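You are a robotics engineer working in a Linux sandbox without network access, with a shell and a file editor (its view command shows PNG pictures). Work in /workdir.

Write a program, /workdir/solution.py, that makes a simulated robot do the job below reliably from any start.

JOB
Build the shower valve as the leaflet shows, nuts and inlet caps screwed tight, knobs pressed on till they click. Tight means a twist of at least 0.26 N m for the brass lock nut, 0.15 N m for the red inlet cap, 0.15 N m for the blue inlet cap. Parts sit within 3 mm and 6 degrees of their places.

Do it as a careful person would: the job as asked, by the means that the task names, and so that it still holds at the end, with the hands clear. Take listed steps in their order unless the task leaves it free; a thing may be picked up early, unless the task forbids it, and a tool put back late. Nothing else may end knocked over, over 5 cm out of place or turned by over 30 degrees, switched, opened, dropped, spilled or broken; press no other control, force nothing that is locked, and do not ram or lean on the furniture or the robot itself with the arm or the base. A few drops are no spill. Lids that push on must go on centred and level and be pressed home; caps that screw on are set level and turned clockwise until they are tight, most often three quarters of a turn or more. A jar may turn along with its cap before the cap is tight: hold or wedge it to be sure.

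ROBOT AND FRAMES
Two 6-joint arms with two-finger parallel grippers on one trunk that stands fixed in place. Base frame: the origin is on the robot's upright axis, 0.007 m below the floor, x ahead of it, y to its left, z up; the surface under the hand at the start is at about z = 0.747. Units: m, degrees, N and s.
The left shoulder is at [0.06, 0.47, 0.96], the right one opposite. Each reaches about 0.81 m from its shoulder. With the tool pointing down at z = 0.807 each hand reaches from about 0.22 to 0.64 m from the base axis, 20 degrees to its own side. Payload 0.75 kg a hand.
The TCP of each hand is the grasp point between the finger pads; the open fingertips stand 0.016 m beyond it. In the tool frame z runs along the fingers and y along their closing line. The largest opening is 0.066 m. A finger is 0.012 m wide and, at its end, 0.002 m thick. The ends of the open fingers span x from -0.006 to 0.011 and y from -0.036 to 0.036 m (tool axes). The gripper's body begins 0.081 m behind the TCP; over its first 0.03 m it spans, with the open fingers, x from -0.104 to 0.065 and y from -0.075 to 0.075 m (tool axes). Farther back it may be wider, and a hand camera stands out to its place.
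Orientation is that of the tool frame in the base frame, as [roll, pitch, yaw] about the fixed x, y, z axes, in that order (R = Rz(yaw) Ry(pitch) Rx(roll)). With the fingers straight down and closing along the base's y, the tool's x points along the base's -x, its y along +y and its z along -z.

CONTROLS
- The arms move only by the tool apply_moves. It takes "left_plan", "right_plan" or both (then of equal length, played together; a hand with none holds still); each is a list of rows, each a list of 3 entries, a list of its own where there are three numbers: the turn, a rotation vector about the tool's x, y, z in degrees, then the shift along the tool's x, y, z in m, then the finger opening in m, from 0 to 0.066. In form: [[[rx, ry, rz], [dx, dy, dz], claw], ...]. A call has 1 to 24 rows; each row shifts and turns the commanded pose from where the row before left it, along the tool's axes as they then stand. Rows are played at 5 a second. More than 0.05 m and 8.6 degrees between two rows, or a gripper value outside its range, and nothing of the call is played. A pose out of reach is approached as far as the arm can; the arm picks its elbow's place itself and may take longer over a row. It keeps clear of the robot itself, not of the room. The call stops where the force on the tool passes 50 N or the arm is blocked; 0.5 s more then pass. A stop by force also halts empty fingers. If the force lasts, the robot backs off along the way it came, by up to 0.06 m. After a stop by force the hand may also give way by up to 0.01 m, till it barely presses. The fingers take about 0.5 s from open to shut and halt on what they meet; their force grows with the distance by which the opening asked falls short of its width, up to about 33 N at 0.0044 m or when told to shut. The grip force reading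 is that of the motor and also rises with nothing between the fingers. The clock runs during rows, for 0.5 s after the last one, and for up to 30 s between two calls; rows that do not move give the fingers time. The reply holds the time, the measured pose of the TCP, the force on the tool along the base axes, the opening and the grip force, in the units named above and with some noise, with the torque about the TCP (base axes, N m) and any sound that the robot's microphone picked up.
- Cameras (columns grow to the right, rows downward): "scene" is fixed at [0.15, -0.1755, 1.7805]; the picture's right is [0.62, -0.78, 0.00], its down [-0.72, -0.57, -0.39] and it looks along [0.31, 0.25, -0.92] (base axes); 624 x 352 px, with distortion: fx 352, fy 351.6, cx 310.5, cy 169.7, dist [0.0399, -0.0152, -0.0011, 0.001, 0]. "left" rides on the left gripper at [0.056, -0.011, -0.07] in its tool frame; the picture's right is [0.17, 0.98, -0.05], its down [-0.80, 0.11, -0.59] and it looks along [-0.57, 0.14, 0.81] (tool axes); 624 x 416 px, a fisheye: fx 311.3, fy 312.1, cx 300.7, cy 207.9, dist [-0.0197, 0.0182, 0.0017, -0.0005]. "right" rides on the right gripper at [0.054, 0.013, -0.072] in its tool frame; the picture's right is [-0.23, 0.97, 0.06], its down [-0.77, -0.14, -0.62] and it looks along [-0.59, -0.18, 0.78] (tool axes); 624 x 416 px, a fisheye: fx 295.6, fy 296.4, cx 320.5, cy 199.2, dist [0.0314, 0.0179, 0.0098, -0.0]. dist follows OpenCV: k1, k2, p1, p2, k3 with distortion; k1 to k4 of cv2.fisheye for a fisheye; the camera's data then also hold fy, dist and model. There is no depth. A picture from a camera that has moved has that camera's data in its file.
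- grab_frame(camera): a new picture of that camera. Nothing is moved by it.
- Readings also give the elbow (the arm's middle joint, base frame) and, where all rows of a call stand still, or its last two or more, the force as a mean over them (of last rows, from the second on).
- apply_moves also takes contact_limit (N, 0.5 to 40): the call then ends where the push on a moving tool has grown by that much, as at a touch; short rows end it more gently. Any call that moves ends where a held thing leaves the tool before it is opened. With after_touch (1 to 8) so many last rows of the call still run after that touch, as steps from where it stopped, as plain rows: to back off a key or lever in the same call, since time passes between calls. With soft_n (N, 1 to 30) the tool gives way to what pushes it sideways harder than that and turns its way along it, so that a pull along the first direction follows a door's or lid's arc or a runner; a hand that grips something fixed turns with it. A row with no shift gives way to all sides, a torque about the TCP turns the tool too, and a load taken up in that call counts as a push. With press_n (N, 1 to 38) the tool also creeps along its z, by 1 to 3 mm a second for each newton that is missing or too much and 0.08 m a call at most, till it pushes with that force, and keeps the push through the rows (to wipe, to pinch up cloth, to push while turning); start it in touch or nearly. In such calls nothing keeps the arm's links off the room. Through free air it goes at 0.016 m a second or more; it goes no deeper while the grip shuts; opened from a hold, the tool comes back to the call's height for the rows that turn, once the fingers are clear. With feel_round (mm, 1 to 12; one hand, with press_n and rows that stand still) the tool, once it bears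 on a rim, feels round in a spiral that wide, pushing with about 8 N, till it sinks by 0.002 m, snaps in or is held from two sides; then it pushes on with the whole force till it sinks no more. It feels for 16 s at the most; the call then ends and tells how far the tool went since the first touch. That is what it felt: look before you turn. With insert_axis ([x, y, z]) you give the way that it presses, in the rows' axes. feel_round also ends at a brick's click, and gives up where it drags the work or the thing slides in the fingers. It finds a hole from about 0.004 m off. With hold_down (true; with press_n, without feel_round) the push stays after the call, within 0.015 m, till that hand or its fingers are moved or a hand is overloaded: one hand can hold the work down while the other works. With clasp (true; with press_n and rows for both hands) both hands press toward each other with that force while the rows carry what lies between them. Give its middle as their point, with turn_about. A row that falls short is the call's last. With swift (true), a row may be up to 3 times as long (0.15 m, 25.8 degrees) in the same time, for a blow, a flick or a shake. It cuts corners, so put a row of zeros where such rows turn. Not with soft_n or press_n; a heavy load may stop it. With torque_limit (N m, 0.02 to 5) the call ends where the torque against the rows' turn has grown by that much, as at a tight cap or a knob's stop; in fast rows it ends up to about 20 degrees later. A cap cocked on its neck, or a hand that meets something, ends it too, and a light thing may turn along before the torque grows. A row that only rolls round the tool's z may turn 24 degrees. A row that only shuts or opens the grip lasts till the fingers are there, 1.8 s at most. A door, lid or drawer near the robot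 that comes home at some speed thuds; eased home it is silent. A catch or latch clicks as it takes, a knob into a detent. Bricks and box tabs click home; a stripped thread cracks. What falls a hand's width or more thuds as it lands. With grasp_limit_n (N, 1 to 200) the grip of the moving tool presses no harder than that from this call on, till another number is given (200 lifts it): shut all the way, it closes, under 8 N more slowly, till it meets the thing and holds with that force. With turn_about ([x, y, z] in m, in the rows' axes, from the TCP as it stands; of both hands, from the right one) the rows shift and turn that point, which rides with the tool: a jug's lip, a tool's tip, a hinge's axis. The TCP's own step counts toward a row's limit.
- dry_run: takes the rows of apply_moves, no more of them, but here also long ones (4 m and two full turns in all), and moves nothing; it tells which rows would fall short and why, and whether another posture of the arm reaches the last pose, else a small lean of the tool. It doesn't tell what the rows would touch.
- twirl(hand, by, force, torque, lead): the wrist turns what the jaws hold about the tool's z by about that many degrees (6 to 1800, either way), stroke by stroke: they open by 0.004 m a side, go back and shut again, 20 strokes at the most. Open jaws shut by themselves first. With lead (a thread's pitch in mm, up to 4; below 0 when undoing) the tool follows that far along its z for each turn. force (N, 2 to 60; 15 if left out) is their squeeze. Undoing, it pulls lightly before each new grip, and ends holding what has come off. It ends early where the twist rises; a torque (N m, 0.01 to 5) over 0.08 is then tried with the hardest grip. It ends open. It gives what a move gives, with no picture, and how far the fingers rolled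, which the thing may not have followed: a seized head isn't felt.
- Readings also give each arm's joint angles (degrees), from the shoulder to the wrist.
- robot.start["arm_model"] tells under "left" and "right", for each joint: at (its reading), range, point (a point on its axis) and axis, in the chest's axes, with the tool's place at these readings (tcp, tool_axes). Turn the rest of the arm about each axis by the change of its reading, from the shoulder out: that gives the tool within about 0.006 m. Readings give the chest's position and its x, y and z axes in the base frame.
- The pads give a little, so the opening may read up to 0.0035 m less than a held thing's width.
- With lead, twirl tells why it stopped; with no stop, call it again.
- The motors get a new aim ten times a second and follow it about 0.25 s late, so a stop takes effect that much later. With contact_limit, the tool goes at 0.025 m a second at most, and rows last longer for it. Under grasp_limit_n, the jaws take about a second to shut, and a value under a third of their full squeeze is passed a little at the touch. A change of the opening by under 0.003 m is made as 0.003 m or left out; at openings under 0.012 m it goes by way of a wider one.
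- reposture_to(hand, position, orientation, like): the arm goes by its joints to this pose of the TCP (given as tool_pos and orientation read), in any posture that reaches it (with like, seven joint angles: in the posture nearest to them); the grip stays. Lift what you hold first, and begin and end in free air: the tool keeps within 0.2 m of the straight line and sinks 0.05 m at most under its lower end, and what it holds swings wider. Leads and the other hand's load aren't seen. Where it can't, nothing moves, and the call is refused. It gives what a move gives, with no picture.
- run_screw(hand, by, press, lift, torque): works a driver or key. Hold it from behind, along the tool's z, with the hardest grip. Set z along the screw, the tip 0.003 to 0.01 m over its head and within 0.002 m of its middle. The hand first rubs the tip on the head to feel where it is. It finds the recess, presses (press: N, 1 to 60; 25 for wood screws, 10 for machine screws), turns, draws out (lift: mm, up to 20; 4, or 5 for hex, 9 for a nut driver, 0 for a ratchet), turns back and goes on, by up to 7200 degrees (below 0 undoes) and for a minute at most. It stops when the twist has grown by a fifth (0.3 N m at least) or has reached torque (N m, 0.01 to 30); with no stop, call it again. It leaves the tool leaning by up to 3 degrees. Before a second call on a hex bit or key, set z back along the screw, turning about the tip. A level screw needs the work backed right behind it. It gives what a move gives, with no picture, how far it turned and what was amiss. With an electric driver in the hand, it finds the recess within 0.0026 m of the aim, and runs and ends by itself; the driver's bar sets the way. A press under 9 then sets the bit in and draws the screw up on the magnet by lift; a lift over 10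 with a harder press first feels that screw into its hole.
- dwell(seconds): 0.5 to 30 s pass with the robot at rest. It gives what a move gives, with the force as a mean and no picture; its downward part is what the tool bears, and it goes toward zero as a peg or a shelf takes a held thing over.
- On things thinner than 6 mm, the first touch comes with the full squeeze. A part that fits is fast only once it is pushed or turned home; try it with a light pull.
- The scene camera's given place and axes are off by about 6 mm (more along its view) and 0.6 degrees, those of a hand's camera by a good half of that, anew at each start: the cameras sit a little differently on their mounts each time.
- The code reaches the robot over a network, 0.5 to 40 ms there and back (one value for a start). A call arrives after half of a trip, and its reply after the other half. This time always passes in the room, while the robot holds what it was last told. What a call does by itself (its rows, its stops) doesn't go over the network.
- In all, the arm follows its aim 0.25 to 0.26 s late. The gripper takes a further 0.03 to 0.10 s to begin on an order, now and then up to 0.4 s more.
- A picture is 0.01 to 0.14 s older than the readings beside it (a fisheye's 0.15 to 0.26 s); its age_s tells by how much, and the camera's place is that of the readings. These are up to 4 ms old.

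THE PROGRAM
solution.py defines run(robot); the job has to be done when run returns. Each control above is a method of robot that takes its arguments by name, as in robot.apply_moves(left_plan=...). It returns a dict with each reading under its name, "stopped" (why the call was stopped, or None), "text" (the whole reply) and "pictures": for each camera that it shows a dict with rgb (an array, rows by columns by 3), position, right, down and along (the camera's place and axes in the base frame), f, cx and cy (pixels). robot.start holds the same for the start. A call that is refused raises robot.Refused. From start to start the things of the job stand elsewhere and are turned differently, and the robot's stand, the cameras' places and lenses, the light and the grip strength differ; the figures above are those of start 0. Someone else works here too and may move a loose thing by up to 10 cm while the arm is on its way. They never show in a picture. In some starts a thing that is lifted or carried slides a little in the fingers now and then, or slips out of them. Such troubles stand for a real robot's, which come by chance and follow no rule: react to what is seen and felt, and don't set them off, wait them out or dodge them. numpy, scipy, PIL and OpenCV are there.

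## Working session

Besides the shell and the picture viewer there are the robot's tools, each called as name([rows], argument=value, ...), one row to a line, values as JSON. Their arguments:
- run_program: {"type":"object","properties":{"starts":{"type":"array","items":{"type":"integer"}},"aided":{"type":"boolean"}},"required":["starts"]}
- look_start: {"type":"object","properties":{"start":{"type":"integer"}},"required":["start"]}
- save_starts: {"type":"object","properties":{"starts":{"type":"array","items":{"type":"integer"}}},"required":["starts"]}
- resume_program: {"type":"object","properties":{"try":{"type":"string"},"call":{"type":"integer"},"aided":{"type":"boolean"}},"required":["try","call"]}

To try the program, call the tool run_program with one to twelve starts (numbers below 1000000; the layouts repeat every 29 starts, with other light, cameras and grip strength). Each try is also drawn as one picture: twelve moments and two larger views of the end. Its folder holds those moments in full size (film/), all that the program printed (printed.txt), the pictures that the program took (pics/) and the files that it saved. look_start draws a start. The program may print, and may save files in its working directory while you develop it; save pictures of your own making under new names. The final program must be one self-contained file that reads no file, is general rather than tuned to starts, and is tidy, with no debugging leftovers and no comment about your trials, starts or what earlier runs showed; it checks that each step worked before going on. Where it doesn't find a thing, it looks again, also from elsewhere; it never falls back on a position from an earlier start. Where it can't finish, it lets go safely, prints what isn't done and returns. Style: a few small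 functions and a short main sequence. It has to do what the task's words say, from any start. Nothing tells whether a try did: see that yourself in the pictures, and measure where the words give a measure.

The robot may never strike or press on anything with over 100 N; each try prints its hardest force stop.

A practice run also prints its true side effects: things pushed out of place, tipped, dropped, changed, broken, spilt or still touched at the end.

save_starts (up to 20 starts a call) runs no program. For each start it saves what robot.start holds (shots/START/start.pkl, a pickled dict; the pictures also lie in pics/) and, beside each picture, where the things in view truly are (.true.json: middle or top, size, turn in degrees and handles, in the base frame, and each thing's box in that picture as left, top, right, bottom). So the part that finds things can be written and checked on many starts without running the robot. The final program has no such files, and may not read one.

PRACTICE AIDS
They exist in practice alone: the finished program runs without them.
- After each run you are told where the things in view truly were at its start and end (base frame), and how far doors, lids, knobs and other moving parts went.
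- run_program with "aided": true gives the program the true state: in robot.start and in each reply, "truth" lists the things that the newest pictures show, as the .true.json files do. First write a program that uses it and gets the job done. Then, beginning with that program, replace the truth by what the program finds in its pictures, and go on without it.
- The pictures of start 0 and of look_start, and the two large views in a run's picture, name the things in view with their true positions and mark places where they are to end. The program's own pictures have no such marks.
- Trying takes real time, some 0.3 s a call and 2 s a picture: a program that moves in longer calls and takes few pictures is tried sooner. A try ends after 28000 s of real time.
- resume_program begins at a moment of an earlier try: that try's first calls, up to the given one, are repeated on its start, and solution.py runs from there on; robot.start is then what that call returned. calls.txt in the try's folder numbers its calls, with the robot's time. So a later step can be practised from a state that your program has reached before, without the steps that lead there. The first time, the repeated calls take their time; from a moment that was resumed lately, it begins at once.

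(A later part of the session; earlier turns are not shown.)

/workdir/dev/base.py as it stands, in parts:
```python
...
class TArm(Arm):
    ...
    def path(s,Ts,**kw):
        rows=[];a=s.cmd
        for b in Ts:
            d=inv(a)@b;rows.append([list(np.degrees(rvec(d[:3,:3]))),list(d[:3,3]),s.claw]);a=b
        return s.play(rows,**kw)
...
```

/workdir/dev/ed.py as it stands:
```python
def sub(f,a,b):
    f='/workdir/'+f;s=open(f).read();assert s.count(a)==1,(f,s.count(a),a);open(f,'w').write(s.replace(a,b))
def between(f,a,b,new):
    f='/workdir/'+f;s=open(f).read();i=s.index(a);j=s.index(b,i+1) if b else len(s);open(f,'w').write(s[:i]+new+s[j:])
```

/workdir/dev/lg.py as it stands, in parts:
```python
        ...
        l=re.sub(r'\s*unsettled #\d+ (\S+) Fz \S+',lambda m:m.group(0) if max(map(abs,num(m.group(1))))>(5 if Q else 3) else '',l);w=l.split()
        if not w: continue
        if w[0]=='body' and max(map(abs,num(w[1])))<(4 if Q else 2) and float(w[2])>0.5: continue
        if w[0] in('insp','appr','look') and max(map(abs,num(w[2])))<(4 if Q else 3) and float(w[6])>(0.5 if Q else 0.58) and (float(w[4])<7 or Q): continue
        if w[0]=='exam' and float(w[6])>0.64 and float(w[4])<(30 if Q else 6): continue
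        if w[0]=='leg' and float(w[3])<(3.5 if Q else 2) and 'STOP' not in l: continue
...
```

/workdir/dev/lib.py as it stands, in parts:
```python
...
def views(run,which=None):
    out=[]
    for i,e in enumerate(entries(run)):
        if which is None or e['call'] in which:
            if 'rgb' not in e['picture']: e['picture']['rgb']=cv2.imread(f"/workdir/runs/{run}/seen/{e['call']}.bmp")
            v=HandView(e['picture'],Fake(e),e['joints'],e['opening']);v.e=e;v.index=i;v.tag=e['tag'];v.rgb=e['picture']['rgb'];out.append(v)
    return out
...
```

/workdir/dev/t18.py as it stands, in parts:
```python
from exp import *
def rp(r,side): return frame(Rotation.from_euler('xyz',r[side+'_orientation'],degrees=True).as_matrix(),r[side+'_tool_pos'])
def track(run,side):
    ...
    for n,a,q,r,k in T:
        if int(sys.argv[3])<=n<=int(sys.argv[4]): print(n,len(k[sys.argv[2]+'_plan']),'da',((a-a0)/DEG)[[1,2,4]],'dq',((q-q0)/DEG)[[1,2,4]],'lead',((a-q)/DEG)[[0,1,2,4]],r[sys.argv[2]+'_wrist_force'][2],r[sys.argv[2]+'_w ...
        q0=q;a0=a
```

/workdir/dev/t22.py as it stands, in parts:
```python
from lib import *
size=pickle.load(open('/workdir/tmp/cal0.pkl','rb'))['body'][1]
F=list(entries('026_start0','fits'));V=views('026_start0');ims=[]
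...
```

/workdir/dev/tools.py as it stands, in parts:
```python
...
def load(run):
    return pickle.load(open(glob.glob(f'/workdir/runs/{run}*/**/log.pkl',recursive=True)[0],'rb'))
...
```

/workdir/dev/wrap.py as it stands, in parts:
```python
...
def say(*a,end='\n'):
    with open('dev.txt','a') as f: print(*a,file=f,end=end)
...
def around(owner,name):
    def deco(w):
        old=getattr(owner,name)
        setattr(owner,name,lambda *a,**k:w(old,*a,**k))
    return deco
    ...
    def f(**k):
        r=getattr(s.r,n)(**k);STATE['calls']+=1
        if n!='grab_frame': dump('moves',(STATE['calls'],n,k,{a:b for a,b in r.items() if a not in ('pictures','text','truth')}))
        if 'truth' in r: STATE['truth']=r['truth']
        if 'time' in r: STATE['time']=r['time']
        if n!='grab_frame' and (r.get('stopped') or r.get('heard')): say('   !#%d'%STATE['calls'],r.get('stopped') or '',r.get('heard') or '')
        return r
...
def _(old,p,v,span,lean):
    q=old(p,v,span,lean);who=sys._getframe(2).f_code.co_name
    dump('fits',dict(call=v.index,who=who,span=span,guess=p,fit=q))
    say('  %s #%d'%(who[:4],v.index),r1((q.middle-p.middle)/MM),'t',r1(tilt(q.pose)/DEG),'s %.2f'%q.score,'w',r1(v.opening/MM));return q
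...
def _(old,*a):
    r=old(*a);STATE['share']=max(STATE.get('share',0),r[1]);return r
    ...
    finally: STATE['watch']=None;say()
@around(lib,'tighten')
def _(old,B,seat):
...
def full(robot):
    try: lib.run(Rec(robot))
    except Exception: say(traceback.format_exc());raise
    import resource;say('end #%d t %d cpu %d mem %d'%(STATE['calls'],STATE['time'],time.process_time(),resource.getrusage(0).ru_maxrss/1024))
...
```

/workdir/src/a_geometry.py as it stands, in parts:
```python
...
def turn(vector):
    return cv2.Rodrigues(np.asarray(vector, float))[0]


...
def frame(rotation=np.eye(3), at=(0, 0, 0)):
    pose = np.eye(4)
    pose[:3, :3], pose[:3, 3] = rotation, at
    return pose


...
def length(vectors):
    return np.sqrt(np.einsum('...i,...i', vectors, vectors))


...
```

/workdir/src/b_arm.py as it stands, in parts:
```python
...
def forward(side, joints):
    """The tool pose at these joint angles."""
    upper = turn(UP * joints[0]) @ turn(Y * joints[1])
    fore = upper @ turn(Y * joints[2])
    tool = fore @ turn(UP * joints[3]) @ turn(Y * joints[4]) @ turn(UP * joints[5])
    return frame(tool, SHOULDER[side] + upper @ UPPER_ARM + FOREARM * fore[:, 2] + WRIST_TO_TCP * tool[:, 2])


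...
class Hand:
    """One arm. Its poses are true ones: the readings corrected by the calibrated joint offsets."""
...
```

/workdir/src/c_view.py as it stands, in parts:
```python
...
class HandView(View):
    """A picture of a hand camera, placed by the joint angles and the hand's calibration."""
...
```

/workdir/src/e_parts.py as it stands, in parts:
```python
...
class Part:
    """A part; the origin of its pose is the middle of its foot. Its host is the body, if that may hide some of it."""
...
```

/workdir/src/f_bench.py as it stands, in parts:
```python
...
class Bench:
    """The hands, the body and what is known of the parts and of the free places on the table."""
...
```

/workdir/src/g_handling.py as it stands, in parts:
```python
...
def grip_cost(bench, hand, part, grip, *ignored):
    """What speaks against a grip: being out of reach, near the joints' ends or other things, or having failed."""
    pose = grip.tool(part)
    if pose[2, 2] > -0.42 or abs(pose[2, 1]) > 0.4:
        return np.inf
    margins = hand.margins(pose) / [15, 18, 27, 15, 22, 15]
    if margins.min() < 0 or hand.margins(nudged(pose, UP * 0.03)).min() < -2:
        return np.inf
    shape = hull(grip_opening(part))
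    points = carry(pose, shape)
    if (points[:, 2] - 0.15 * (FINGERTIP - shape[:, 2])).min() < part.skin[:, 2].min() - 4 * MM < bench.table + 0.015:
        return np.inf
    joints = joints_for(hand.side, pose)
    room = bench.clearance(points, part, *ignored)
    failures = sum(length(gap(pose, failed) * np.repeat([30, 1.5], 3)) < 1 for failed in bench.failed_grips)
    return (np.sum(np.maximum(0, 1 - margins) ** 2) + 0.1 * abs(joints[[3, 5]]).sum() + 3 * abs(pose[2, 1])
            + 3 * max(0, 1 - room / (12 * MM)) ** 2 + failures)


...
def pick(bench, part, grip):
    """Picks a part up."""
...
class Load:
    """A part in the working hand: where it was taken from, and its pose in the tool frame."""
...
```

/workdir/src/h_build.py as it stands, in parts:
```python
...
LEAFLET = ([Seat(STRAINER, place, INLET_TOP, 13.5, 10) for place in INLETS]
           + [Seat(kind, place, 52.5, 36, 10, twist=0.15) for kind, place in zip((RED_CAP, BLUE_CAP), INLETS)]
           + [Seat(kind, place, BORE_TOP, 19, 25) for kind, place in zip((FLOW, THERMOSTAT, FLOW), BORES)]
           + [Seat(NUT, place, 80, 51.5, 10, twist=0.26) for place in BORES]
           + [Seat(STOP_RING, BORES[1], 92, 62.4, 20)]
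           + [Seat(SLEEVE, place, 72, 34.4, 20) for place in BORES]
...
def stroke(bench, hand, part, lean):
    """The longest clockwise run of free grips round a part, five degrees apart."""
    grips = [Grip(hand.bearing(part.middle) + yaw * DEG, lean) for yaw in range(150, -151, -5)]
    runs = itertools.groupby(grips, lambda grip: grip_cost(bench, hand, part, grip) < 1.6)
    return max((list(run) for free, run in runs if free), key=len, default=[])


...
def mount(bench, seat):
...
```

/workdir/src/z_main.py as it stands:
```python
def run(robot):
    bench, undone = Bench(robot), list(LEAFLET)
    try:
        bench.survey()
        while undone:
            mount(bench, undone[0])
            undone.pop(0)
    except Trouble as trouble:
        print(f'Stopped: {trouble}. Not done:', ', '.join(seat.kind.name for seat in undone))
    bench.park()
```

run_program(starts=[3,7,8,10,20,22,25], aided=true)

```text
start 3: the program crashed; ended at 199 s after 131 calls; force stops 0; side effects: none; picture: runs/030_start3/film.png
truly, at the start (base frame, m): shower valve body middle [0.437, 0.067, 0.777], turned -156.0 degrees; flow cartridge middle [0.704, 0.404, 0.786], turned -179.0 degrees; chrome sleeve middle [0.429, -0.177, 0.78], turned -23.0 degrees; trim ring middle [0.328, -0.088, 0.763], turned -78.0 degrees; thermostat cartridge middle [0.555, 0.328, 0.794], turned 167.0 degrees; chrome sleeve middle [0.644, -0.155, 0.771], turned -13.0 degrees; trim ring middle [0.353, -0.175, 0.763], turned 172.0 degrees; flow cartridge middle [0.574, 0.311, 0.786], turned 137.0 degrees; chrome sleeve middle [0.541, -0.248, 0.78], turned 130.0 degrees; trim ring middle [0.368, -0.255, 0.763], turned -51.0 degrees; temperature stop ring middle [0.3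, 0.353, 0.754], turned -5.0 degrees; inlet strainer middle [0.375, 0.521, 0.769], turned -58.0 degrees; inlet strainer middle [0.381, 0.401, 0.777], turned 7.0 degrees; brass lock nut middle [0.479, 0.507, 0.765], turned -117.0 degrees; flow knob middle [0.394, -0.103, 0.771], turned -20.0 degrees; brass lock nut middle [0.351, 0.276, 0.762], turned 16.0 degrees
truly, at the end (base frame, m): shower valve body middle [0.437, 0.067, 0.777], turned -156.0 degrees; flow cartridge middle [0.704, 0.404, 0.786], turned -179.0 degrees; chrome sleeve middle [0.429, -0.177, 0.78], turned -23.0 degrees; trim ring middle [0.328, -0.088, 0.763], turned -78.0 degrees; thermostat cartridge middle [0.555, 0.328, 0.794], turned 167.0 degrees; chrome sleeve middle [0.644, -0.155, 0.771], turned -13.0 degrees; trim ring middle [0.353, -0.175, 0.763], turned 172.0 degrees; flow cartridge middle [0.574, 0.311, 0.786], turned 137.0 degrees; chrome sleeve middle [0.541, -0.248, 0.78], turned 130.0 degrees; trim ring middle [0.368, -0.255, 0.763], turned -51.0 degrees; temperature stop ring middle [0.3, 0.353, 0.754], turned -5.0 degrees; inlet strainer middle [0.375, 0.521, 0.769], turned -58.0 degrees; inlet strainer middle [0.381, 0.401, 0.777], turned 7.0 degrees; brass lock nut middle [0.479, 0.507, 0.765], turned -117.0 degrees; flow knob middle [0.394, -0.103, 0.771], turned -20.0 degrees; brass lock nut middle [0.351, 0.276, 0.762], turned 16.0 degrees
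Traceback (most recent call last):
  File "solution.py", line 5, in run
    wrap.full(robot)
    ~~~~~~~~~^^^^^^^
  File "/workdir/dev/wrap.py", line 88, in full
    try: lib.run(Rec(robot))
         ~~~~~~~^^^^^^^^^^^^
  File "z_main", line 6, in run
    np.set_printoptions(precision=2,suppress=True,linewidth=200)
                ^^^^^^^^^^^^^^^^^^^^^^^
  File "/workdir/dev/wrap.py", line 14, in <lambda>
    setattr(owner,name,lambda *a,**k:w(old,*a,**k))
                                     ~^^^^^^^^^^^^
  File "/workdir/dev/wrap.py", line 84, in _
    save(B,seat);return old(B,seat)
                        ~~~^^^^^^^^
  File "/workdir/src/h_build.py", line 156, in mount
    if place(bench, seat):
       ~~~~~^^^^^^^^^^^^^
  File "/workdir/src/h_build.py", line 135, in place
    load = Load(bench, part, leg.taking)
TypeError: Load.__init__() missing 1 required positional argument: 'held'

start 7: the program crashed; ended at 203 s after 131 calls; force stops 0; side effects: none; picture: runs/030_start7/film.png
truly, at the start (base frame, m): shower valve body middle [0.543, -0.003, 0.77], turned 173.0 degrees; flow cartridge middle [0.597, 0.347, 0.788], turned 115.0 degrees; chrome sleeve middle [0.716, -0.337, 0.763], turned 167.0 degrees; trim ring middle [0.408, -0.124, 0.751], turned 153.0 degrees; thermostat cartridge middle [0.773, 0.411, 0.779], turned 97.0 degrees; chrome sleeve middle [0.497, -0.252, 0.772], turned 35.0 degrees; trim ring middle [0.393, -0.22, 0.753], turned 179.0 degrees; flow cartridge middle [0.757, 0.321, 0.779], turned 132.0 degrees; chrome sleeve middle [0.614, -0.415, 0.763], turned -160.0 degrees; trim ring middle [0.383, -0.323, 0.753], turned -169.0 degrees; temperature stop ring middle [0.506, 0.231, 0.754], turned -148.0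 degrees; inlet strainer middle [0.409, 0.253, 0.77], turned 130.0 degrees; inlet strainer middle [0.405, 0.424, 0.77], turned 140.0 degrees; brass lock nut middle [0.449, 0.319, 0.756], turned 128.0 degrees; flow knob middle [0.508, -0.18, 0.762], turned -165.0 degrees; brass lock nut middle [0.549, 0.413, 0.756], turned 44.0 degrees
truly, at the end (base frame, m): shower valve body middle [0.543, -0.003, 0.77], turned 173.0 degrees; flow cartridge middle [0.597, 0.347, 0.788], turned 115.0 degrees; chrome sleeve middle [0.716, -0.337, 0.763], turned 167.0 degrees; trim ring middle [0.408, -0.124, 0.751], turned 153.0 degrees; thermostat cartridge middle [0.773, 0.411, 0.779], turned 97.0 degrees; chrome sleeve middle [0.497, -0.252, 0.772], turned 35.0 degrees; trim ring middle [0.393, -0.22, 0.753], turned 179.0 degrees; flow cartridge middle [0.757, 0.321, 0.779], turned 132.0 degrees; chrome sleeve middle [0.614, -0.415, 0.763], turned -160.0 degrees; trim ring middle [0.383, -0.323, 0.753], turned -169.0 degrees; temperature stop ring middle [0.506, 0.231, 0.754], turned -148.0 degrees; inlet strainer middle [0.409, 0.253, 0.77], turned 130.0 degrees; inlet strainer middle [0.405, 0.424, 0.77], turned 140.0 degrees; brass lock nut middle [0.449, 0.319, 0.756], turned 128.0 degrees; flow knob middle [0.508, -0.18, 0.762], turned -165.0 degrees; brass lock nut middle [0.549, 0.413, 0.756], turned 44.0 degrees
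Traceback (most recent call last):
  File "solution.py", line 5, in run
    wrap.full(robot)
    ~~~~~~~~~^^^^^^^
  File "/workdir/dev/wrap.py", line 88, in full
    try: lib.run(Rec(robot))
         ~~~~~~~^^^^^^^^^^^^
  File "z_main", line 6, in run
    np.set_printoptions(precision=2,suppress=True,linewidth=200)
                ^^^^^^^^^^^^^^^^^^^^^^^
  File "/workdir/dev/wrap.py", line 14, in <lambda>
    setattr(owner,name,lambda *a,**k:w(old,*a,**k))
                                     ~^^^^^^^^^^^^
  File "/workdir/dev/wrap.py", line 84, in _
    save(B,seat);return old(B,seat)
                        ~~~^^^^^^^^
  File "/workdir/src/h_build.py", line 156, in mount
    if place(bench, seat):
       ~~~~~^^^^^^^^^^^^^
  File "/workdir/src/h_build.py", line 135, in place
    load = Load(bench, part, leg.taking)
TypeError: Load.__init__() missing 1 required positional argument: 'held'

start 8: the program crashed; ended at 207 s after 131 calls; force stops 0; side effects: none; picture: runs/030_start8/film.png
truly, at the start (base frame, m): shower valve body middle [0.416, 0.008, 0.779], turned 27.0 degrees; flow cartridge middle [0.604, 0.412, 0.789], turned 120.0 degrees; chrome sleeve middle [0.665, -0.249, 0.772], turned -52.0 degrees; trim ring middle [0.387, -0.16, 0.761], turned 163.0 degrees; thermostat cartridge middle [0.561, 0.424, 0.759], turned 97.0 degrees; chrome sleeve middle [0.533, -0.283, 0.781], turned -26.0 degrees; trim ring middle [0.367, -0.253, 0.761], turned 5.0 degrees; flow cartridge middle [0.501, 0.385, 0.798], turned -32.0 degrees; chrome sleeve middle [0.566, -0.366, 0.772], turned 55.0 degrees; trim ring middle [0.407, -0.385, 0.753], turned 109.0 degrees; temperature stop ring middle [0.341, 0.345, 0.763], turned -138.0 degrees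; inlet strainer middle [0.27, 0.309, 0.779], turned -176.0 degrees; inlet strainer middle [0.4, 0.358, 0.779], turned 54.0 degrees; brass lock nut middle [0.414, 0.285, 0.765], turned -45.0 degrees; flow knob middle [0.443, -0.131, 0.771], turned 107.0 degrees; brass lock nut middle [0.306, 0.41, 0.765], turned -63.0 degrees
truly, at the end (base frame, m): shower valve body middle [0.416, 0.008, 0.779], turned 27.0 degrees; flow cartridge middle [0.604, 0.412, 0.789], turned 120.0 degrees; chrome sleeve middle [0.665, -0.249, 0.772], turned -52.0 degrees; trim ring middle [0.387, -0.16, 0.761], turned 163.0 degrees; thermostat cartridge middle [0.561, 0.424, 0.759], turned 97.0 degrees; chrome sleeve middle [0.533, -0.283, 0.781], turned -26.0 degrees; trim ring middle [0.367, -0.253, 0.761], turned 5.0 degrees; flow cartridge middle [0.501, 0.385, 0.798], turned -32.0 degrees; chrome sleeve middle [0.566, -0.366, 0.772], turned 55.0 degrees; trim ring middle [0.407, -0.385, 0.753], turned 109.0 degrees; temperature stop ring middle [0.341, 0.345, 0.763], turned -138.0 degrees; inlet strainer middle [0.27, 0.309, 0.779], turned -176.0 degrees; inlet strainer middle [0.4, 0.358, 0.779], turned 54.0 degrees; brass lock nut middle [0.414, 0.285, 0.765], turned -45.0 degrees; flow knob middle [0.443, -0.131, 0.771], turned 107.0 degrees; brass lock nut middle [0.306, 0.41, 0.765], turned -63.0 degrees
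Traceback (most recent call last):
  File "solution.py", line 5, in run
    wrap.full(robot)
    ~~~~~~~~~^^^^^^^
  File "/workdir/dev/wrap.py", line 88, in full
    try: lib.run(Rec(robot))
         ~~~~~~~^^^^^^^^^^^^
  File "z_main", line 6, in run
    np.set_printoptions(precision=2,suppress=True,linewidth=200)
                ^^^^^^^^^^^^^^^^^^^^^^^
  File "/workdir/dev/wrap.py", line 14, in <lambda>
    setattr(owner,name,lambda *a,**k:w(old,*a,**k))
                                     ~^^^^^^^^^^^^
  File "/workdir/dev/wrap.py", line 84, in _
    save(B,seat);return old(B,seat)
                        ~~~^^^^^^^^
  File "/workdir/src/h_build.py", line 156, in mount
    if place(bench, seat):
       ~~~~~^^^^^^^^^^^^^
  File "/workdir/src/h_build.py", line 135, in place
    load = Load(bench, part, leg.taking)
TypeError: Load.__init__() missing 1 required positional argument: 'held'

start 10: the program crashed; ended at 199 s after 131 calls; force stops 0; side effects: none; picture: runs/030_start10/film.png
truly, at the start (base frame, m): shower valve body middle [0.426, -0.038, 0.779], turned -119.0 degrees; flow cartridge middle [0.653, 0.304, 0.797], turned 60.0 degrees; chrome sleeve middle [0.518, -0.237, 0.781], turned -62.0 degrees; trim ring middle [0.352, -0.204, 0.762], turned -149.0 degrees; thermostat cartridge middle [0.639, 0.196, 0.797], turned 102.0 degrees; chrome sleeve middle [0.527, -0.391, 0.781], turned -133.0 degrees; trim ring middle [0.352, -0.302, 0.762], turned 70.0 degrees; flow cartridge middle [0.754, 0.183, 0.788], turned -83.0 degrees; chrome sleeve middle [0.51, -0.518, 0.772], turned -74.0 degrees; trim ring middle [0.319, -0.413, 0.762], turned 49.0 degrees; temperature stop ring middle [0.488, 0.208, 0.763], turned 176.0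 degrees; inlet strainer middle [0.466, 0.313, 0.779], turned -2.0 degrees; inlet strainer middle [0.503, 0.108, 0.77], turned -163.0 degrees; brass lock nut middle [0.575, 0.333, 0.766], turned -110.0 degrees; flow knob middle [0.444, -0.221, 0.771], turned -9.0 degrees; brass lock nut middle [0.561, 0.258, 0.766], turned -10.0 degrees
truly, at the end (base frame, m): shower valve body middle [0.426, -0.038, 0.779], turned -119.0 degrees; flow cartridge middle [0.653, 0.304, 0.797], turned 60.0 degrees; chrome sleeve middle [0.518, -0.237, 0.781], turned -62.0 degrees; trim ring middle [0.352, -0.204, 0.762], turned -149.0 degrees; thermostat cartridge middle [0.639, 0.196, 0.797], turned 102.0 degrees; chrome sleeve middle [0.527, -0.391, 0.781], turned -133.0 degrees; trim ring middle [0.352, -0.302, 0.762], turned 70.0 degrees; flow cartridge middle [0.754, 0.183, 0.788], turned -83.0 degrees; chrome sleeve middle [0.51, -0.518, 0.772], turned -74.0 degrees; trim ring middle [0.319, -0.413, 0.762], turned 49.0 degrees; temperature stop ring middle [0.488, 0.208, 0.763], turned 176.0 degrees; inlet strainer middle [0.466, 0.313, 0.779], turned -2.0 degrees; inlet strainer middle [0.503, 0.108, 0.77], turned -163.0 degrees; brass lock nut middle [0.575, 0.333, 0.766], turned -110.0 degrees; flow knob middle [0.444, -0.221, 0.771], turned -9.0 degrees; brass lock nut middle [0.561, 0.258, 0.766], turned -10.0 degrees
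Traceback (most recent call last):
  File "solution.py", line 5, in run
    wrap.full(robot)
    ~~~~~~~~~^^^^^^^
  File "/workdir/dev/wrap.py", line 88, in full
    try: lib.run(Rec(robot))
         ~~~~~~~^^^^^^^^^^^^
  File "z_main", line 6, in run
    np.set_printoptions(precision=2,suppress=True,linewidth=200)
                ^^^^^^^^^^^^^^^^^^^^^^^
  File "/workdir/dev/wrap.py", line 14, in <lambda>
    setattr(owner,name,lambda *a,**k:w(old,*a,**k))
                                     ~^^^^^^^^^^^^
  File "/workdir/dev/wrap.py", line 84, in _
    save(B,seat);return old(B,seat)
                        ~~~^^^^^^^^
  File "/workdir/src/h_build.py", line 156, in mount
    if place(bench, seat):
       ~~~~~^^^^^^^^^^^^^
  File "/workdir/src/h_build.py", line 135, in place
    load = Load(bench, part, leg.taking)
TypeError: Load.__init__() missing 1 required positional argument: 'held'

start 20: the program crashed; ended at 205 s after 131 calls; force stops 0; side effects: none; picture: runs/030_start20/film.png
truly, at the start (base frame, m): shower valve body middle [0.448, 0.101, 0.762], turned -168.0 degrees; flow cartridge middle [0.64, 0.402, 0.771], turned -148.0 degrees; chrome sleeve middle [0.523, -0.16, 0.765], turned 133.0 degrees; trim ring middle [0.322, -0.108, 0.747], turned 70.0 degrees; thermostat cartridge middle [0.496, 0.426, 0.779], turned -45.0 degrees; chrome sleeve middle [0.613, -0.236, 0.756], turned -161.0 degrees; trim ring middle [0.332, -0.186, 0.747], turned 3.0 degrees; flow cartridge middle [0.572, 0.321, 0.779], turned -154.0 degrees; chrome sleeve middle [0.526, -0.365, 0.756], turned 142.0 degrees; trim ring middle [0.326, -0.294, 0.747], turned 172.0 degrees; temperature stop ring middle [0.387, 0.422, 0.747], turned -25.0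 degrees; inlet strainer middle [0.331, 0.47, 0.762], turned 68.0 degrees; inlet strainer middle [0.33, 0.499, 0.753], turned 21.0 degrees; brass lock nut middle [0.442, 0.474, 0.75], turned 45.0 degrees; flow knob middle [0.438, -0.192, 0.755], turned 36.0 degrees; brass lock nut middle [0.426, 0.348, 0.75], turned -3.0 degrees
truly, at the end (base frame, m): shower valve body middle [0.448, 0.101, 0.762], turned -168.0 degrees; flow cartridge middle [0.64, 0.402, 0.771], turned -148.0 degrees; chrome sleeve middle [0.523, -0.16, 0.765], turned 133.0 degrees; trim ring middle [0.322, -0.108, 0.747], turned 70.0 degrees; thermostat cartridge middle [0.496, 0.426, 0.779], turned -45.0 degrees; chrome sleeve middle [0.613, -0.236, 0.756], turned -161.0 degrees; trim ring middle [0.332, -0.186, 0.747], turned 3.0 degrees; flow cartridge middle [0.572, 0.321, 0.779], turned -154.0 degrees; chrome sleeve middle [0.526, -0.365, 0.756], turned 142.0 degrees; trim ring middle [0.326, -0.294, 0.747], turned 172.0 degrees; temperature stop ring middle [0.387, 0.422, 0.747], turned -25.0 degrees; inlet strainer middle [0.331, 0.47, 0.762], turned 68.0 degrees; inlet strainer middle [0.33, 0.499, 0.753], turned 21.0 degrees; brass lock nut middle [0.442, 0.474, 0.75], turned 45.0 degrees; flow knob middle [0.438, -0.192, 0.755], turned 36.0 degrees; brass lock nut middle [0.426, 0.348, 0.75], turned -3.0 degrees
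Traceback (most recent call last):
  File "solution.py", line 5, in run
    wrap.full(robot)
    ~~~~~~~~~^^^^^^^
  File "/workdir/dev/wrap.py", line 88, in full
    try: lib.run(Rec(robot))
         ~~~~~~~^^^^^^^^^^^^
  File "z_main", line 6, in run
    np.set_printoptions(precision=2,suppress=True,linewidth=200)
                ^^^^^^^^^^^^^^^^^^^^^^^
  File "/workdir/dev/wrap.py", line 14, in <lambda>
    setattr(owner,name,lambda *a,**k:w(old,*a,**k))
                                     ~^^^^^^^^^^^^
  File "/workdir/dev/wrap.py", line 84, in _
    save(B,seat);return old(B,seat)
                        ~~~^^^^^^^^
  File "/workdir/src/h_build.py", line 156, in mount
    if place(bench, seat):
       ~~~~~^^^^^^^^^^^^^
  File "/workdir/src/h_build.py", line 135, in place
    load = Load(bench, part, leg.taking)
TypeError: Load.__init__() missing 1 required positional argument: 'held'

start 22: the program crashed; ended at 206 s after 131 calls; force stops 0; side effects: none; picture: runs/030_start22/film.png
truly, at the start (base frame, m): shower valve body middle [0.372, 0.139, 0.78], turned -81.0 degrees; flow cartridge middle [0.461, 0.507, 0.799], turned 165.0 degrees; chrome sleeve middle [0.61, 0.0, 0.773], turned 19.0 degrees; trim ring middle [0.408, -0.098, 0.763], turned -167.0 degrees; thermostat cartridge middle [0.522, 0.491, 0.79], turned -124.0 degrees; chrome sleeve middle [0.672, -0.079, 0.773], turned 118.0 degrees; trim ring middle [0.425, -0.172, 0.763], turned -105.0 degrees; flow cartridge middle [0.53, 0.404, 0.79], turned -162.0 degrees; chrome sleeve middle [0.659, -0.264, 0.773], turned 140.0 degrees; trim ring middle [0.456, -0.238, 0.763], turned -153.0 degrees; temperature stop ring middle [0.343, 0.333, 0.764], turned -27.0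 degrees; inlet strainer middle [0.327, 0.523, 0.78], turned -175.0 degrees; inlet strainer middle [0.286, 0.401, 0.78], turned -16.0 degrees; brass lock nut middle [0.241, 0.526, 0.766], turned -88.0 degrees; flow knob middle [0.485, -0.041, 0.773], turned 99.0 degrees; brass lock nut middle [0.247, 0.353, 0.766], turned -30.0 degrees
truly, at the end (base frame, m): shower valve body middle [0.372, 0.139, 0.78], turned -81.0 degrees; flow cartridge middle [0.461, 0.507, 0.799], turned 165.0 degrees; chrome sleeve middle [0.61, 0.0, 0.773], turned 19.0 degrees; trim ring middle [0.408, -0.098, 0.763], turned -167.0 degrees; thermostat cartridge middle [0.522, 0.491, 0.79], turned -124.0 degrees; chrome sleeve middle [0.672, -0.079, 0.773], turned 118.0 degrees; trim ring middle [0.425, -0.172, 0.763], turned -105.0 degrees; flow cartridge middle [0.53, 0.404, 0.79], turned -162.0 degrees; chrome sleeve middle [0.659, -0.264, 0.773], turned 140.0 degrees; trim ring middle [0.456, -0.238, 0.763], turned -153.0 degrees; temperature stop ring middle [0.343, 0.333, 0.764], turned -27.0 degrees; inlet strainer middle [0.327, 0.523, 0.78], turned -175.0 degrees; inlet strainer middle [0.286, 0.401, 0.78], turned -16.0 degrees; brass lock nut middle [0.241, 0.526, 0.766], turned -88.0 degrees; flow knob middle [0.485, -0.041, 0.773], turned 99.0 degrees; brass lock nut middle [0.247, 0.353, 0.766], turned -30.0 degrees
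Traceback (most recent call last):
  File "solution.py", line 5, in run
    wrap.full(robot)
    ~~~~~~~~~^^^^^^^
  File "/workdir/dev/wrap.py", line 88, in full
    try: lib.run(Rec(robot))
         ~~~~~~~^^^^^^^^^^^^
  File "z_main", line 6, in run
    np.set_printoptions(precision=2,suppress=True,linewidth=200)
                ^^^^^^^^^^^^^^^^^^^^^^^
  File "/workdir/dev/wrap.py", line 14, in <lambda>
    setattr(owner,name,lambda *a,**k:w(old,*a,**k))
                                     ~^^^^^^^^^^^^
  File "/workdir/dev/wrap.py", line 84, in _
    save(B,seat);return old(B,seat)
                        ~~~^^^^^^^^
  File "/workdir/src/h_build.py", line 156, in mount
    if place(bench, seat):
       ~~~~~^^^^^^^^^^^^^
  File "/workdir/src/h_build.py", line 135, in place
    load = Load(bench, part, leg.taking)
TypeError: Load.__init__() missing 1 required positional argument: 'held'

start 25: the program crashed; ended at 198 s after 131 calls; force stops 0; side effects: none; picture: runs/030_start25/film.png
truly, at the start (base frame, m): shower valve body middle [0.526, 0.036, 0.778], turned 173.0 degrees; flow cartridge middle [0.67, 0.383, 0.796], turned -134.0 degrees; chrome sleeve middle [0.603, -0.184, 0.781], turned -55.0 degrees; trim ring middle [0.442, -0.108, 0.754], turned -49.0 degrees; thermostat cartridge middle [0.754, 0.353, 0.787], turned 74.0 degrees; chrome sleeve middle [0.621, -0.259, 0.781], turned -135.0 degrees; trim ring middle [0.442, -0.3, 0.763], turned 145.0 degrees; flow cartridge middle [0.679, 0.302, 0.796], turned -22.0 degrees; chrome sleeve middle [0.6, -0.337, 0.781], turned -110.0 degrees; trim ring middle [0.423, -0.367, 0.763], turned 145.0 degrees; temperature stop ring middle [0.49, 0.228, 0.763], turned -151.0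 degrees; inlet strainer middle [0.618, 0.312, 0.778], turned -149.0 degrees; inlet strainer middle [0.494, 0.444, 0.77], turned 57.0 degrees; brass lock nut middle [0.639, 0.41, 0.766], turned -134.0 degrees; flow knob middle [0.518, -0.21, 0.772], turned 152.0 degrees; brass lock nut middle [0.474, 0.268, 0.766], turned -114.0 degrees
truly, at the end (base frame, m): shower valve body middle [0.526, 0.036, 0.778], turned 173.0 degrees; flow cartridge middle [0.67, 0.383, 0.796], turned -134.0 degrees; chrome sleeve middle [0.603, -0.184, 0.781], turned -55.0 degrees; trim ring middle [0.442, -0.108, 0.754], turned -49.0 degrees; thermostat cartridge middle [0.754, 0.353, 0.787], turned 74.0 degrees; chrome sleeve middle [0.621, -0.259, 0.781], turned -135.0 degrees; trim ring middle [0.442, -0.3, 0.763], turned 145.0 degrees; flow cartridge middle [0.679, 0.302, 0.796], turned -22.0 degrees; chrome sleeve middle [0.6, -0.337, 0.781], turned -110.0 degrees; trim ring middle [0.423, -0.367, 0.763], turned 145.0 degrees; temperature stop ring middle [0.49, 0.228, 0.763], turned -151.0 degrees; inlet strainer middle [0.618, 0.312, 0.778], turned -149.0 degrees; inlet strainer middle [0.494, 0.444, 0.77], turned 57.0 degrees; brass lock nut middle [0.639, 0.41, 0.766], turned -134.0 degrees; flow knob middle [0.518, -0.21, 0.772], turned 152.0 degrees; brass lock nut middle [0.474, 0.268, 0.766], turned -114.0 degrees
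Traceback (most recent call last):
  File "solution.py", line 5, in run
    wrap.full(robot)
    ~~~~~~~~~^^^^^^^
  File "/workdir/dev/wrap.py", line 88, in full
    try: lib.run(Rec(robot))
         ~~~~~~~^^^^^^^^^^^^
  File "z_main", line 6, in run
    np.set_printoptions(precision=2,suppress=True,linewidth=200)
                ^^^^^^^^^^^^^^^^^^^^^^^
  File "/workdir/dev/wrap.py", line 14, in <lambda>
    setattr(owner,name,lambda *a,**k:w(old,*a,**k))
                                     ~^^^^^^^^^^^^
  File "/workdir/dev/wrap.py", line 84, in _
    save(B,seat);return old(B,seat)
                        ~~~^^^^^^^^
  File "/workdir/src/h_build.py", line 156, in mount
    if place(bench, seat):
       ~~~~~^^^^^^^^^^^^^
  File "/workdir/src/h_build.py", line 135, in place
    load = Load(bench, part, leg.taking)
TypeError: Load.__init__() missing 1 required positional argument: 'held'
```

```bash
cd /workdir; python dev/lg.py '030_*' -q | cut -c1-200 | wc; python dev/lg.py '030_start[378]' -q | cut -c1-200
```

```text
    150     531    6071
== 030_start3
  spot 10 []
0 strainer #121
Traceback (most recent call last):
  File "/workdir/dev/wrap.py", line 88, in full
    try: lib.run(Rec(robot))
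         ~~~~~~~^^^^^^^^^^^^
  File "z_main", line 6, in run
    np.set_printoptions(precision=2,suppress=True,linewidth=200)
                ^^^^^^^^^^^^^^^^^^^^^^^
  File "/workdir/dev/wrap.py", line 14, in <lambda>
    setattr(owner,name,lambda *a,**k:w(old,*a,**k))
                                     ~^^^^^^^^^^^^
  File "/workdir/dev/wrap.py", line 84, in _
    save(B,seat);return old(B,seat)
                        ~~~^^^^^^^^
  File "/workdir/src/h_build.py", line 156, in mount
    if place(bench, seat):
       ~~~~~^^^^^^^^^^^^^
  File "/workdir/src/h_build.py", line 135, in place
    load = Load(bench, part, leg.taking)
TypeError: Load.__init__() missing 1 required positional argument: 'held'
== 030_start7
0 strainer #121
Traceback (most recent call last):
  File "/workdir/dev/wrap.py", line 88, in full
    try: lib.run(Rec(robot))
         ~~~~~~~^^^^^^^^^^^^
  File "z_main", line 6, in run
    np.set_printoptions(precision=2,suppress=True,linewidth=200)
                ^^^^^^^^^^^^^^^^^^^^^^^
  File "/workdir/dev/wrap.py", line 14, in <lambda>
    setattr(owner,name,lambda *a,**k:w(old,*a,**k))
                                     ~^^^^^^^^^^^^
  File "/workdir/dev/wrap.py", line 84, in _
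    save(B,seat);return old(B,seat)
                        ~~~^^^^^^^^
  File "/workdir/src/h_build.py", line 156, in mount
    if place(bench, seat):
       ~~~~~^^^^^^^^^^^^^
  File "/workdir/src/h_build.py", line 135, in place
    load = Load(bench, part, leg.taking)
TypeError: Load.__init__() missing 1 required positional argument: 'held'
== 030_start8
  spot 11 [('thermo', 0.52)]
0 strainer #121
Traceback (most recent call last):
  File "/workdir/dev/wrap.py", line 88, in full
    try: lib.run(Rec(robot))
         ~~~~~~~^^^^^^^^^^^^
  File "z_main", line 6, in run
    np.set_printoptions(precision=2,suppress=True,linewidth=200)
                ^^^^^^^^^^^^^^^^^^^^^^^
  File "/workdir/dev/wrap.py", line 14, in <lambda>
    setattr(owner,name,lambda *a,**k:w(old,*a,**k))
                                     ~^^^^^^^^^^^^
  File "/workdir/dev/wrap.py", line 84, in _
    save(B,seat);return old(B,seat)
                        ~~~^^^^^^^^
  File "/workdir/src/h_build.py", line 156, in mount
    if place(bench, seat):
       ~~~~~^^^^^^^^^^^^^
  File "/workdir/src/h_build.py", line 135, in place
    load = Load(bench, part, leg.taking)
TypeError: Load.__init__() missing 1 required positional argument: 'held'
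```

```bash
cd /workdir/dev; python - <<'E'
from ed import *
sub('src/h_build.py',"load = Load(bench, part, leg.taking)","load = pick(bench, part, leg.taking)")
sub('dev/wrap.py',"except Exception: say(traceback.format_exc());raise","except Exception as e: say('CRASH',repr(e),[(os.path.basename(f.filename),f.lineno) for f in traceback.extract_tb(e.__traceback__) if 'src' in f.filename]);print('CRASH',repr(e))")
E
cat > smoke.py <<'E'
"""smoke.py run starts...: the build sequence against a mock robot and mock vision"""
import wrap
from wrap import *
os.chdir('/workdir/tmp');LINES=[]
wrap.say=lambda *a,**k:LINES.append(' '.join(map(str,a)));wrap.dump=wrap.save=lambda *a:0
lib.aim_for=lambda side,j,s,p:j
class Mock:
    def __init__(s,B):
        s.p={h.side:forward(h.side,h.aim) for h in B.hands};s.w=dict(left=OPEN,right=OPEN);s.n=0
    def reply(s):
        r=dict(stopped=None,heard='snap' if 0.014 in s.w.values() else '')
        for k,p in s.p.items(): r.update({k+'_tool_pos':p[:3,3],k+'_orientation':Rotation.from_matrix(p[:3,:3]).as_euler('xyz',degrees=True),k+'_width':s.w[k] or 0.03,k+'_wrist_force':[0,0,0],k+'_moment':[0,0,0.6*(s.n%150>110)]})
        return r
    def apply_moves(s,**k):
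        s.n+=1
        for side in s.p:
            for a,d,c in k.get(side+'_plan',[]):
                assert length(np.array(a,float))<=8.6 and length(np.array(d,float))<=0.05 and 0<=c<=OPEN
                s.p[side]=s.p[side]@frame(turn(np.array(a)*DEG),d);s.w[side]=c
        return s.reply()
    def dwell(s,**k): return s.reply()
for n in sys.argv[2:]:
    run=f'{sys.argv[1]}_start{n}';_,B=pickle.load(open(f'/workdir/runs/{run}/state0.pks','rb'));M=Mock(B)
    pic=views(run,[4])[0].picture
    for h in B.hands: h.robot,h.reply=M,M.reply()
    Hand.look=lambda h:HandView(pic,h,h.joints,OPEN)
    Part.refound=lambda p,*a:replace(p,score=0.9);lib.best_rest=lambda p,*a:replace(p,score=0.9);Bench.refit_body=lambda *a:True;Bench.spot_parts=lambda *a:None
    LINES.clear()
    for seat in LEAFLET:
        try: lib.mount(B,seat)
        except Trouble as e: print('  ',e)
    print(n,M.n,' '.join(l.split()[1][0]+l.split()[3]+'/'+l.split()[5]+'S'*('STOP' in l) for l in LINES if l.startswith('  leg')))
E
time (python smoke.py 030 7 22 | uniq & python smoke.py 030 25 10 | uniq; wait)
```

```text
   there is no room to turn the lock nut
25 653 l0.9/24 l0.3/8 l1.1/24 l0.3/8 l1.8/40 l1.5/36 l0.8/20 l2.5/44 l0.9/24 l0.4/8 l1.2/24 r2.5/44 r1.3/32 r0.8/20 r3.7/44 r1.9/28 r1.1/20 r1.9/44 r1.4/32 r0.9/20
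10 688 l0.3/4 l0.6/16 l0.3/4 l0.6/12 l4.5/52 l1.0/28 l1.4/36 l0.7/20 l1.1/24 l1.6/36 l1.1/24 r1.0/24 r0.2/4 r0.0/0 r1.1/24 r0.2/4 r0.1/0 r1.1/24 r0.3/4 r0.0/0
   there is no room to turn the lock nut
7 814 l1.6/32 l0.7/16 l1.5/32 l0.8/16 l2.9/48 l1.7/40 l2.0/40 l4.6/56 l1.8/-32 l0.5/20 l1.7/32 r2.2/36 r1.2/32 r0.5/12 r3.0/44 r1.3/-28 r0.6/12 r1.8/40 r1.0/24 r0.6/16
Trying again: the fingers have missed the trim ring.
   the trim ring is not in place
Trying again: the fingers have missed the trim ring.
   the trim ring is not in place
Trying again: the fingers have missed the trim ring.
   the trim ring is not in place
22 724 l0.2/-4 l0.2/0 l0.2/0 l0.1/0 l0.1/0 l0.0/0 l0.0/0 l0.0/0 l0.0/0 l0.1/0 l0.4/-16 r6.3/60 r2.7/44 r2.6/48 r7.7/52 r7.8/52 r7.8/52 r8.7/52 r8.8/52 r8.8/52 r2.4/-36 r2.5/-36 r2.5/-36 r2.8/36 r2.8/-36 r2.9/32 r1.1/20 r1.1/20 r1.3/20 r1.3/-20 r1.3/20 r1.5/-24 r3.2/56 r1.7/40 r0.9/24
real	2m1.836s
user	2m49.060s
sys	0m0.614s
```

```bash
cd /workdir/dev; python - <<'E'
from ed import *
sub('src/g_handling.py',"** 2 + failures)","** 2 + 2 * (room < 3.5 * MM) + failures)")
sub('src/h_build.py',"grip) < 1.6)","grip) < 3.2)")
sub('dev/smoke.py',"or 0.03,","or 0.04,")
sub('dev/wrap.py',"@around(lib,'tighten')","@around(lib,'turning')\ndef _(old,B,seat,g):\n    say('  stroke',B.hand.side,5*len(g)-5,'lean',round(g[0].lean/DEG));return old(B,seat,g)\n@around(lib,'tighten')")
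sub('dev/smoke.py',"if l.startswith('  leg')))","if l.startswith('  leg')),[l[9:] for l in LINES if l.startswith('  stroke')])")
sub('dev/lg.py',"        if w[0]=='exam'","        if w[0]=='stroke': continue\n        if w[0]=='exam'")
sub('dev/lg.py',"        if not w: continue\n","        if w and w[0][:2]=='[b' and w[1:2]==['look']: l=l[l.index('  look'):];w=w[1:]\n        if not w: continue\n")
E
(python smoke.py 030 7 | uniq & python smoke.py 030 25 | uniq; wait) | cut -c150-
```

```text
1.4/32 r0.9/20 ['left 110 lean 30', 'left 300 lean 0', 'left 90 lean 25', 'left 150 lean 5']

40 r1.0/24 r0.6/16 ['left 100 lean 45', 'left 120 lean 15', 'right 80 lean 25', 'right 120 lean 10']
```

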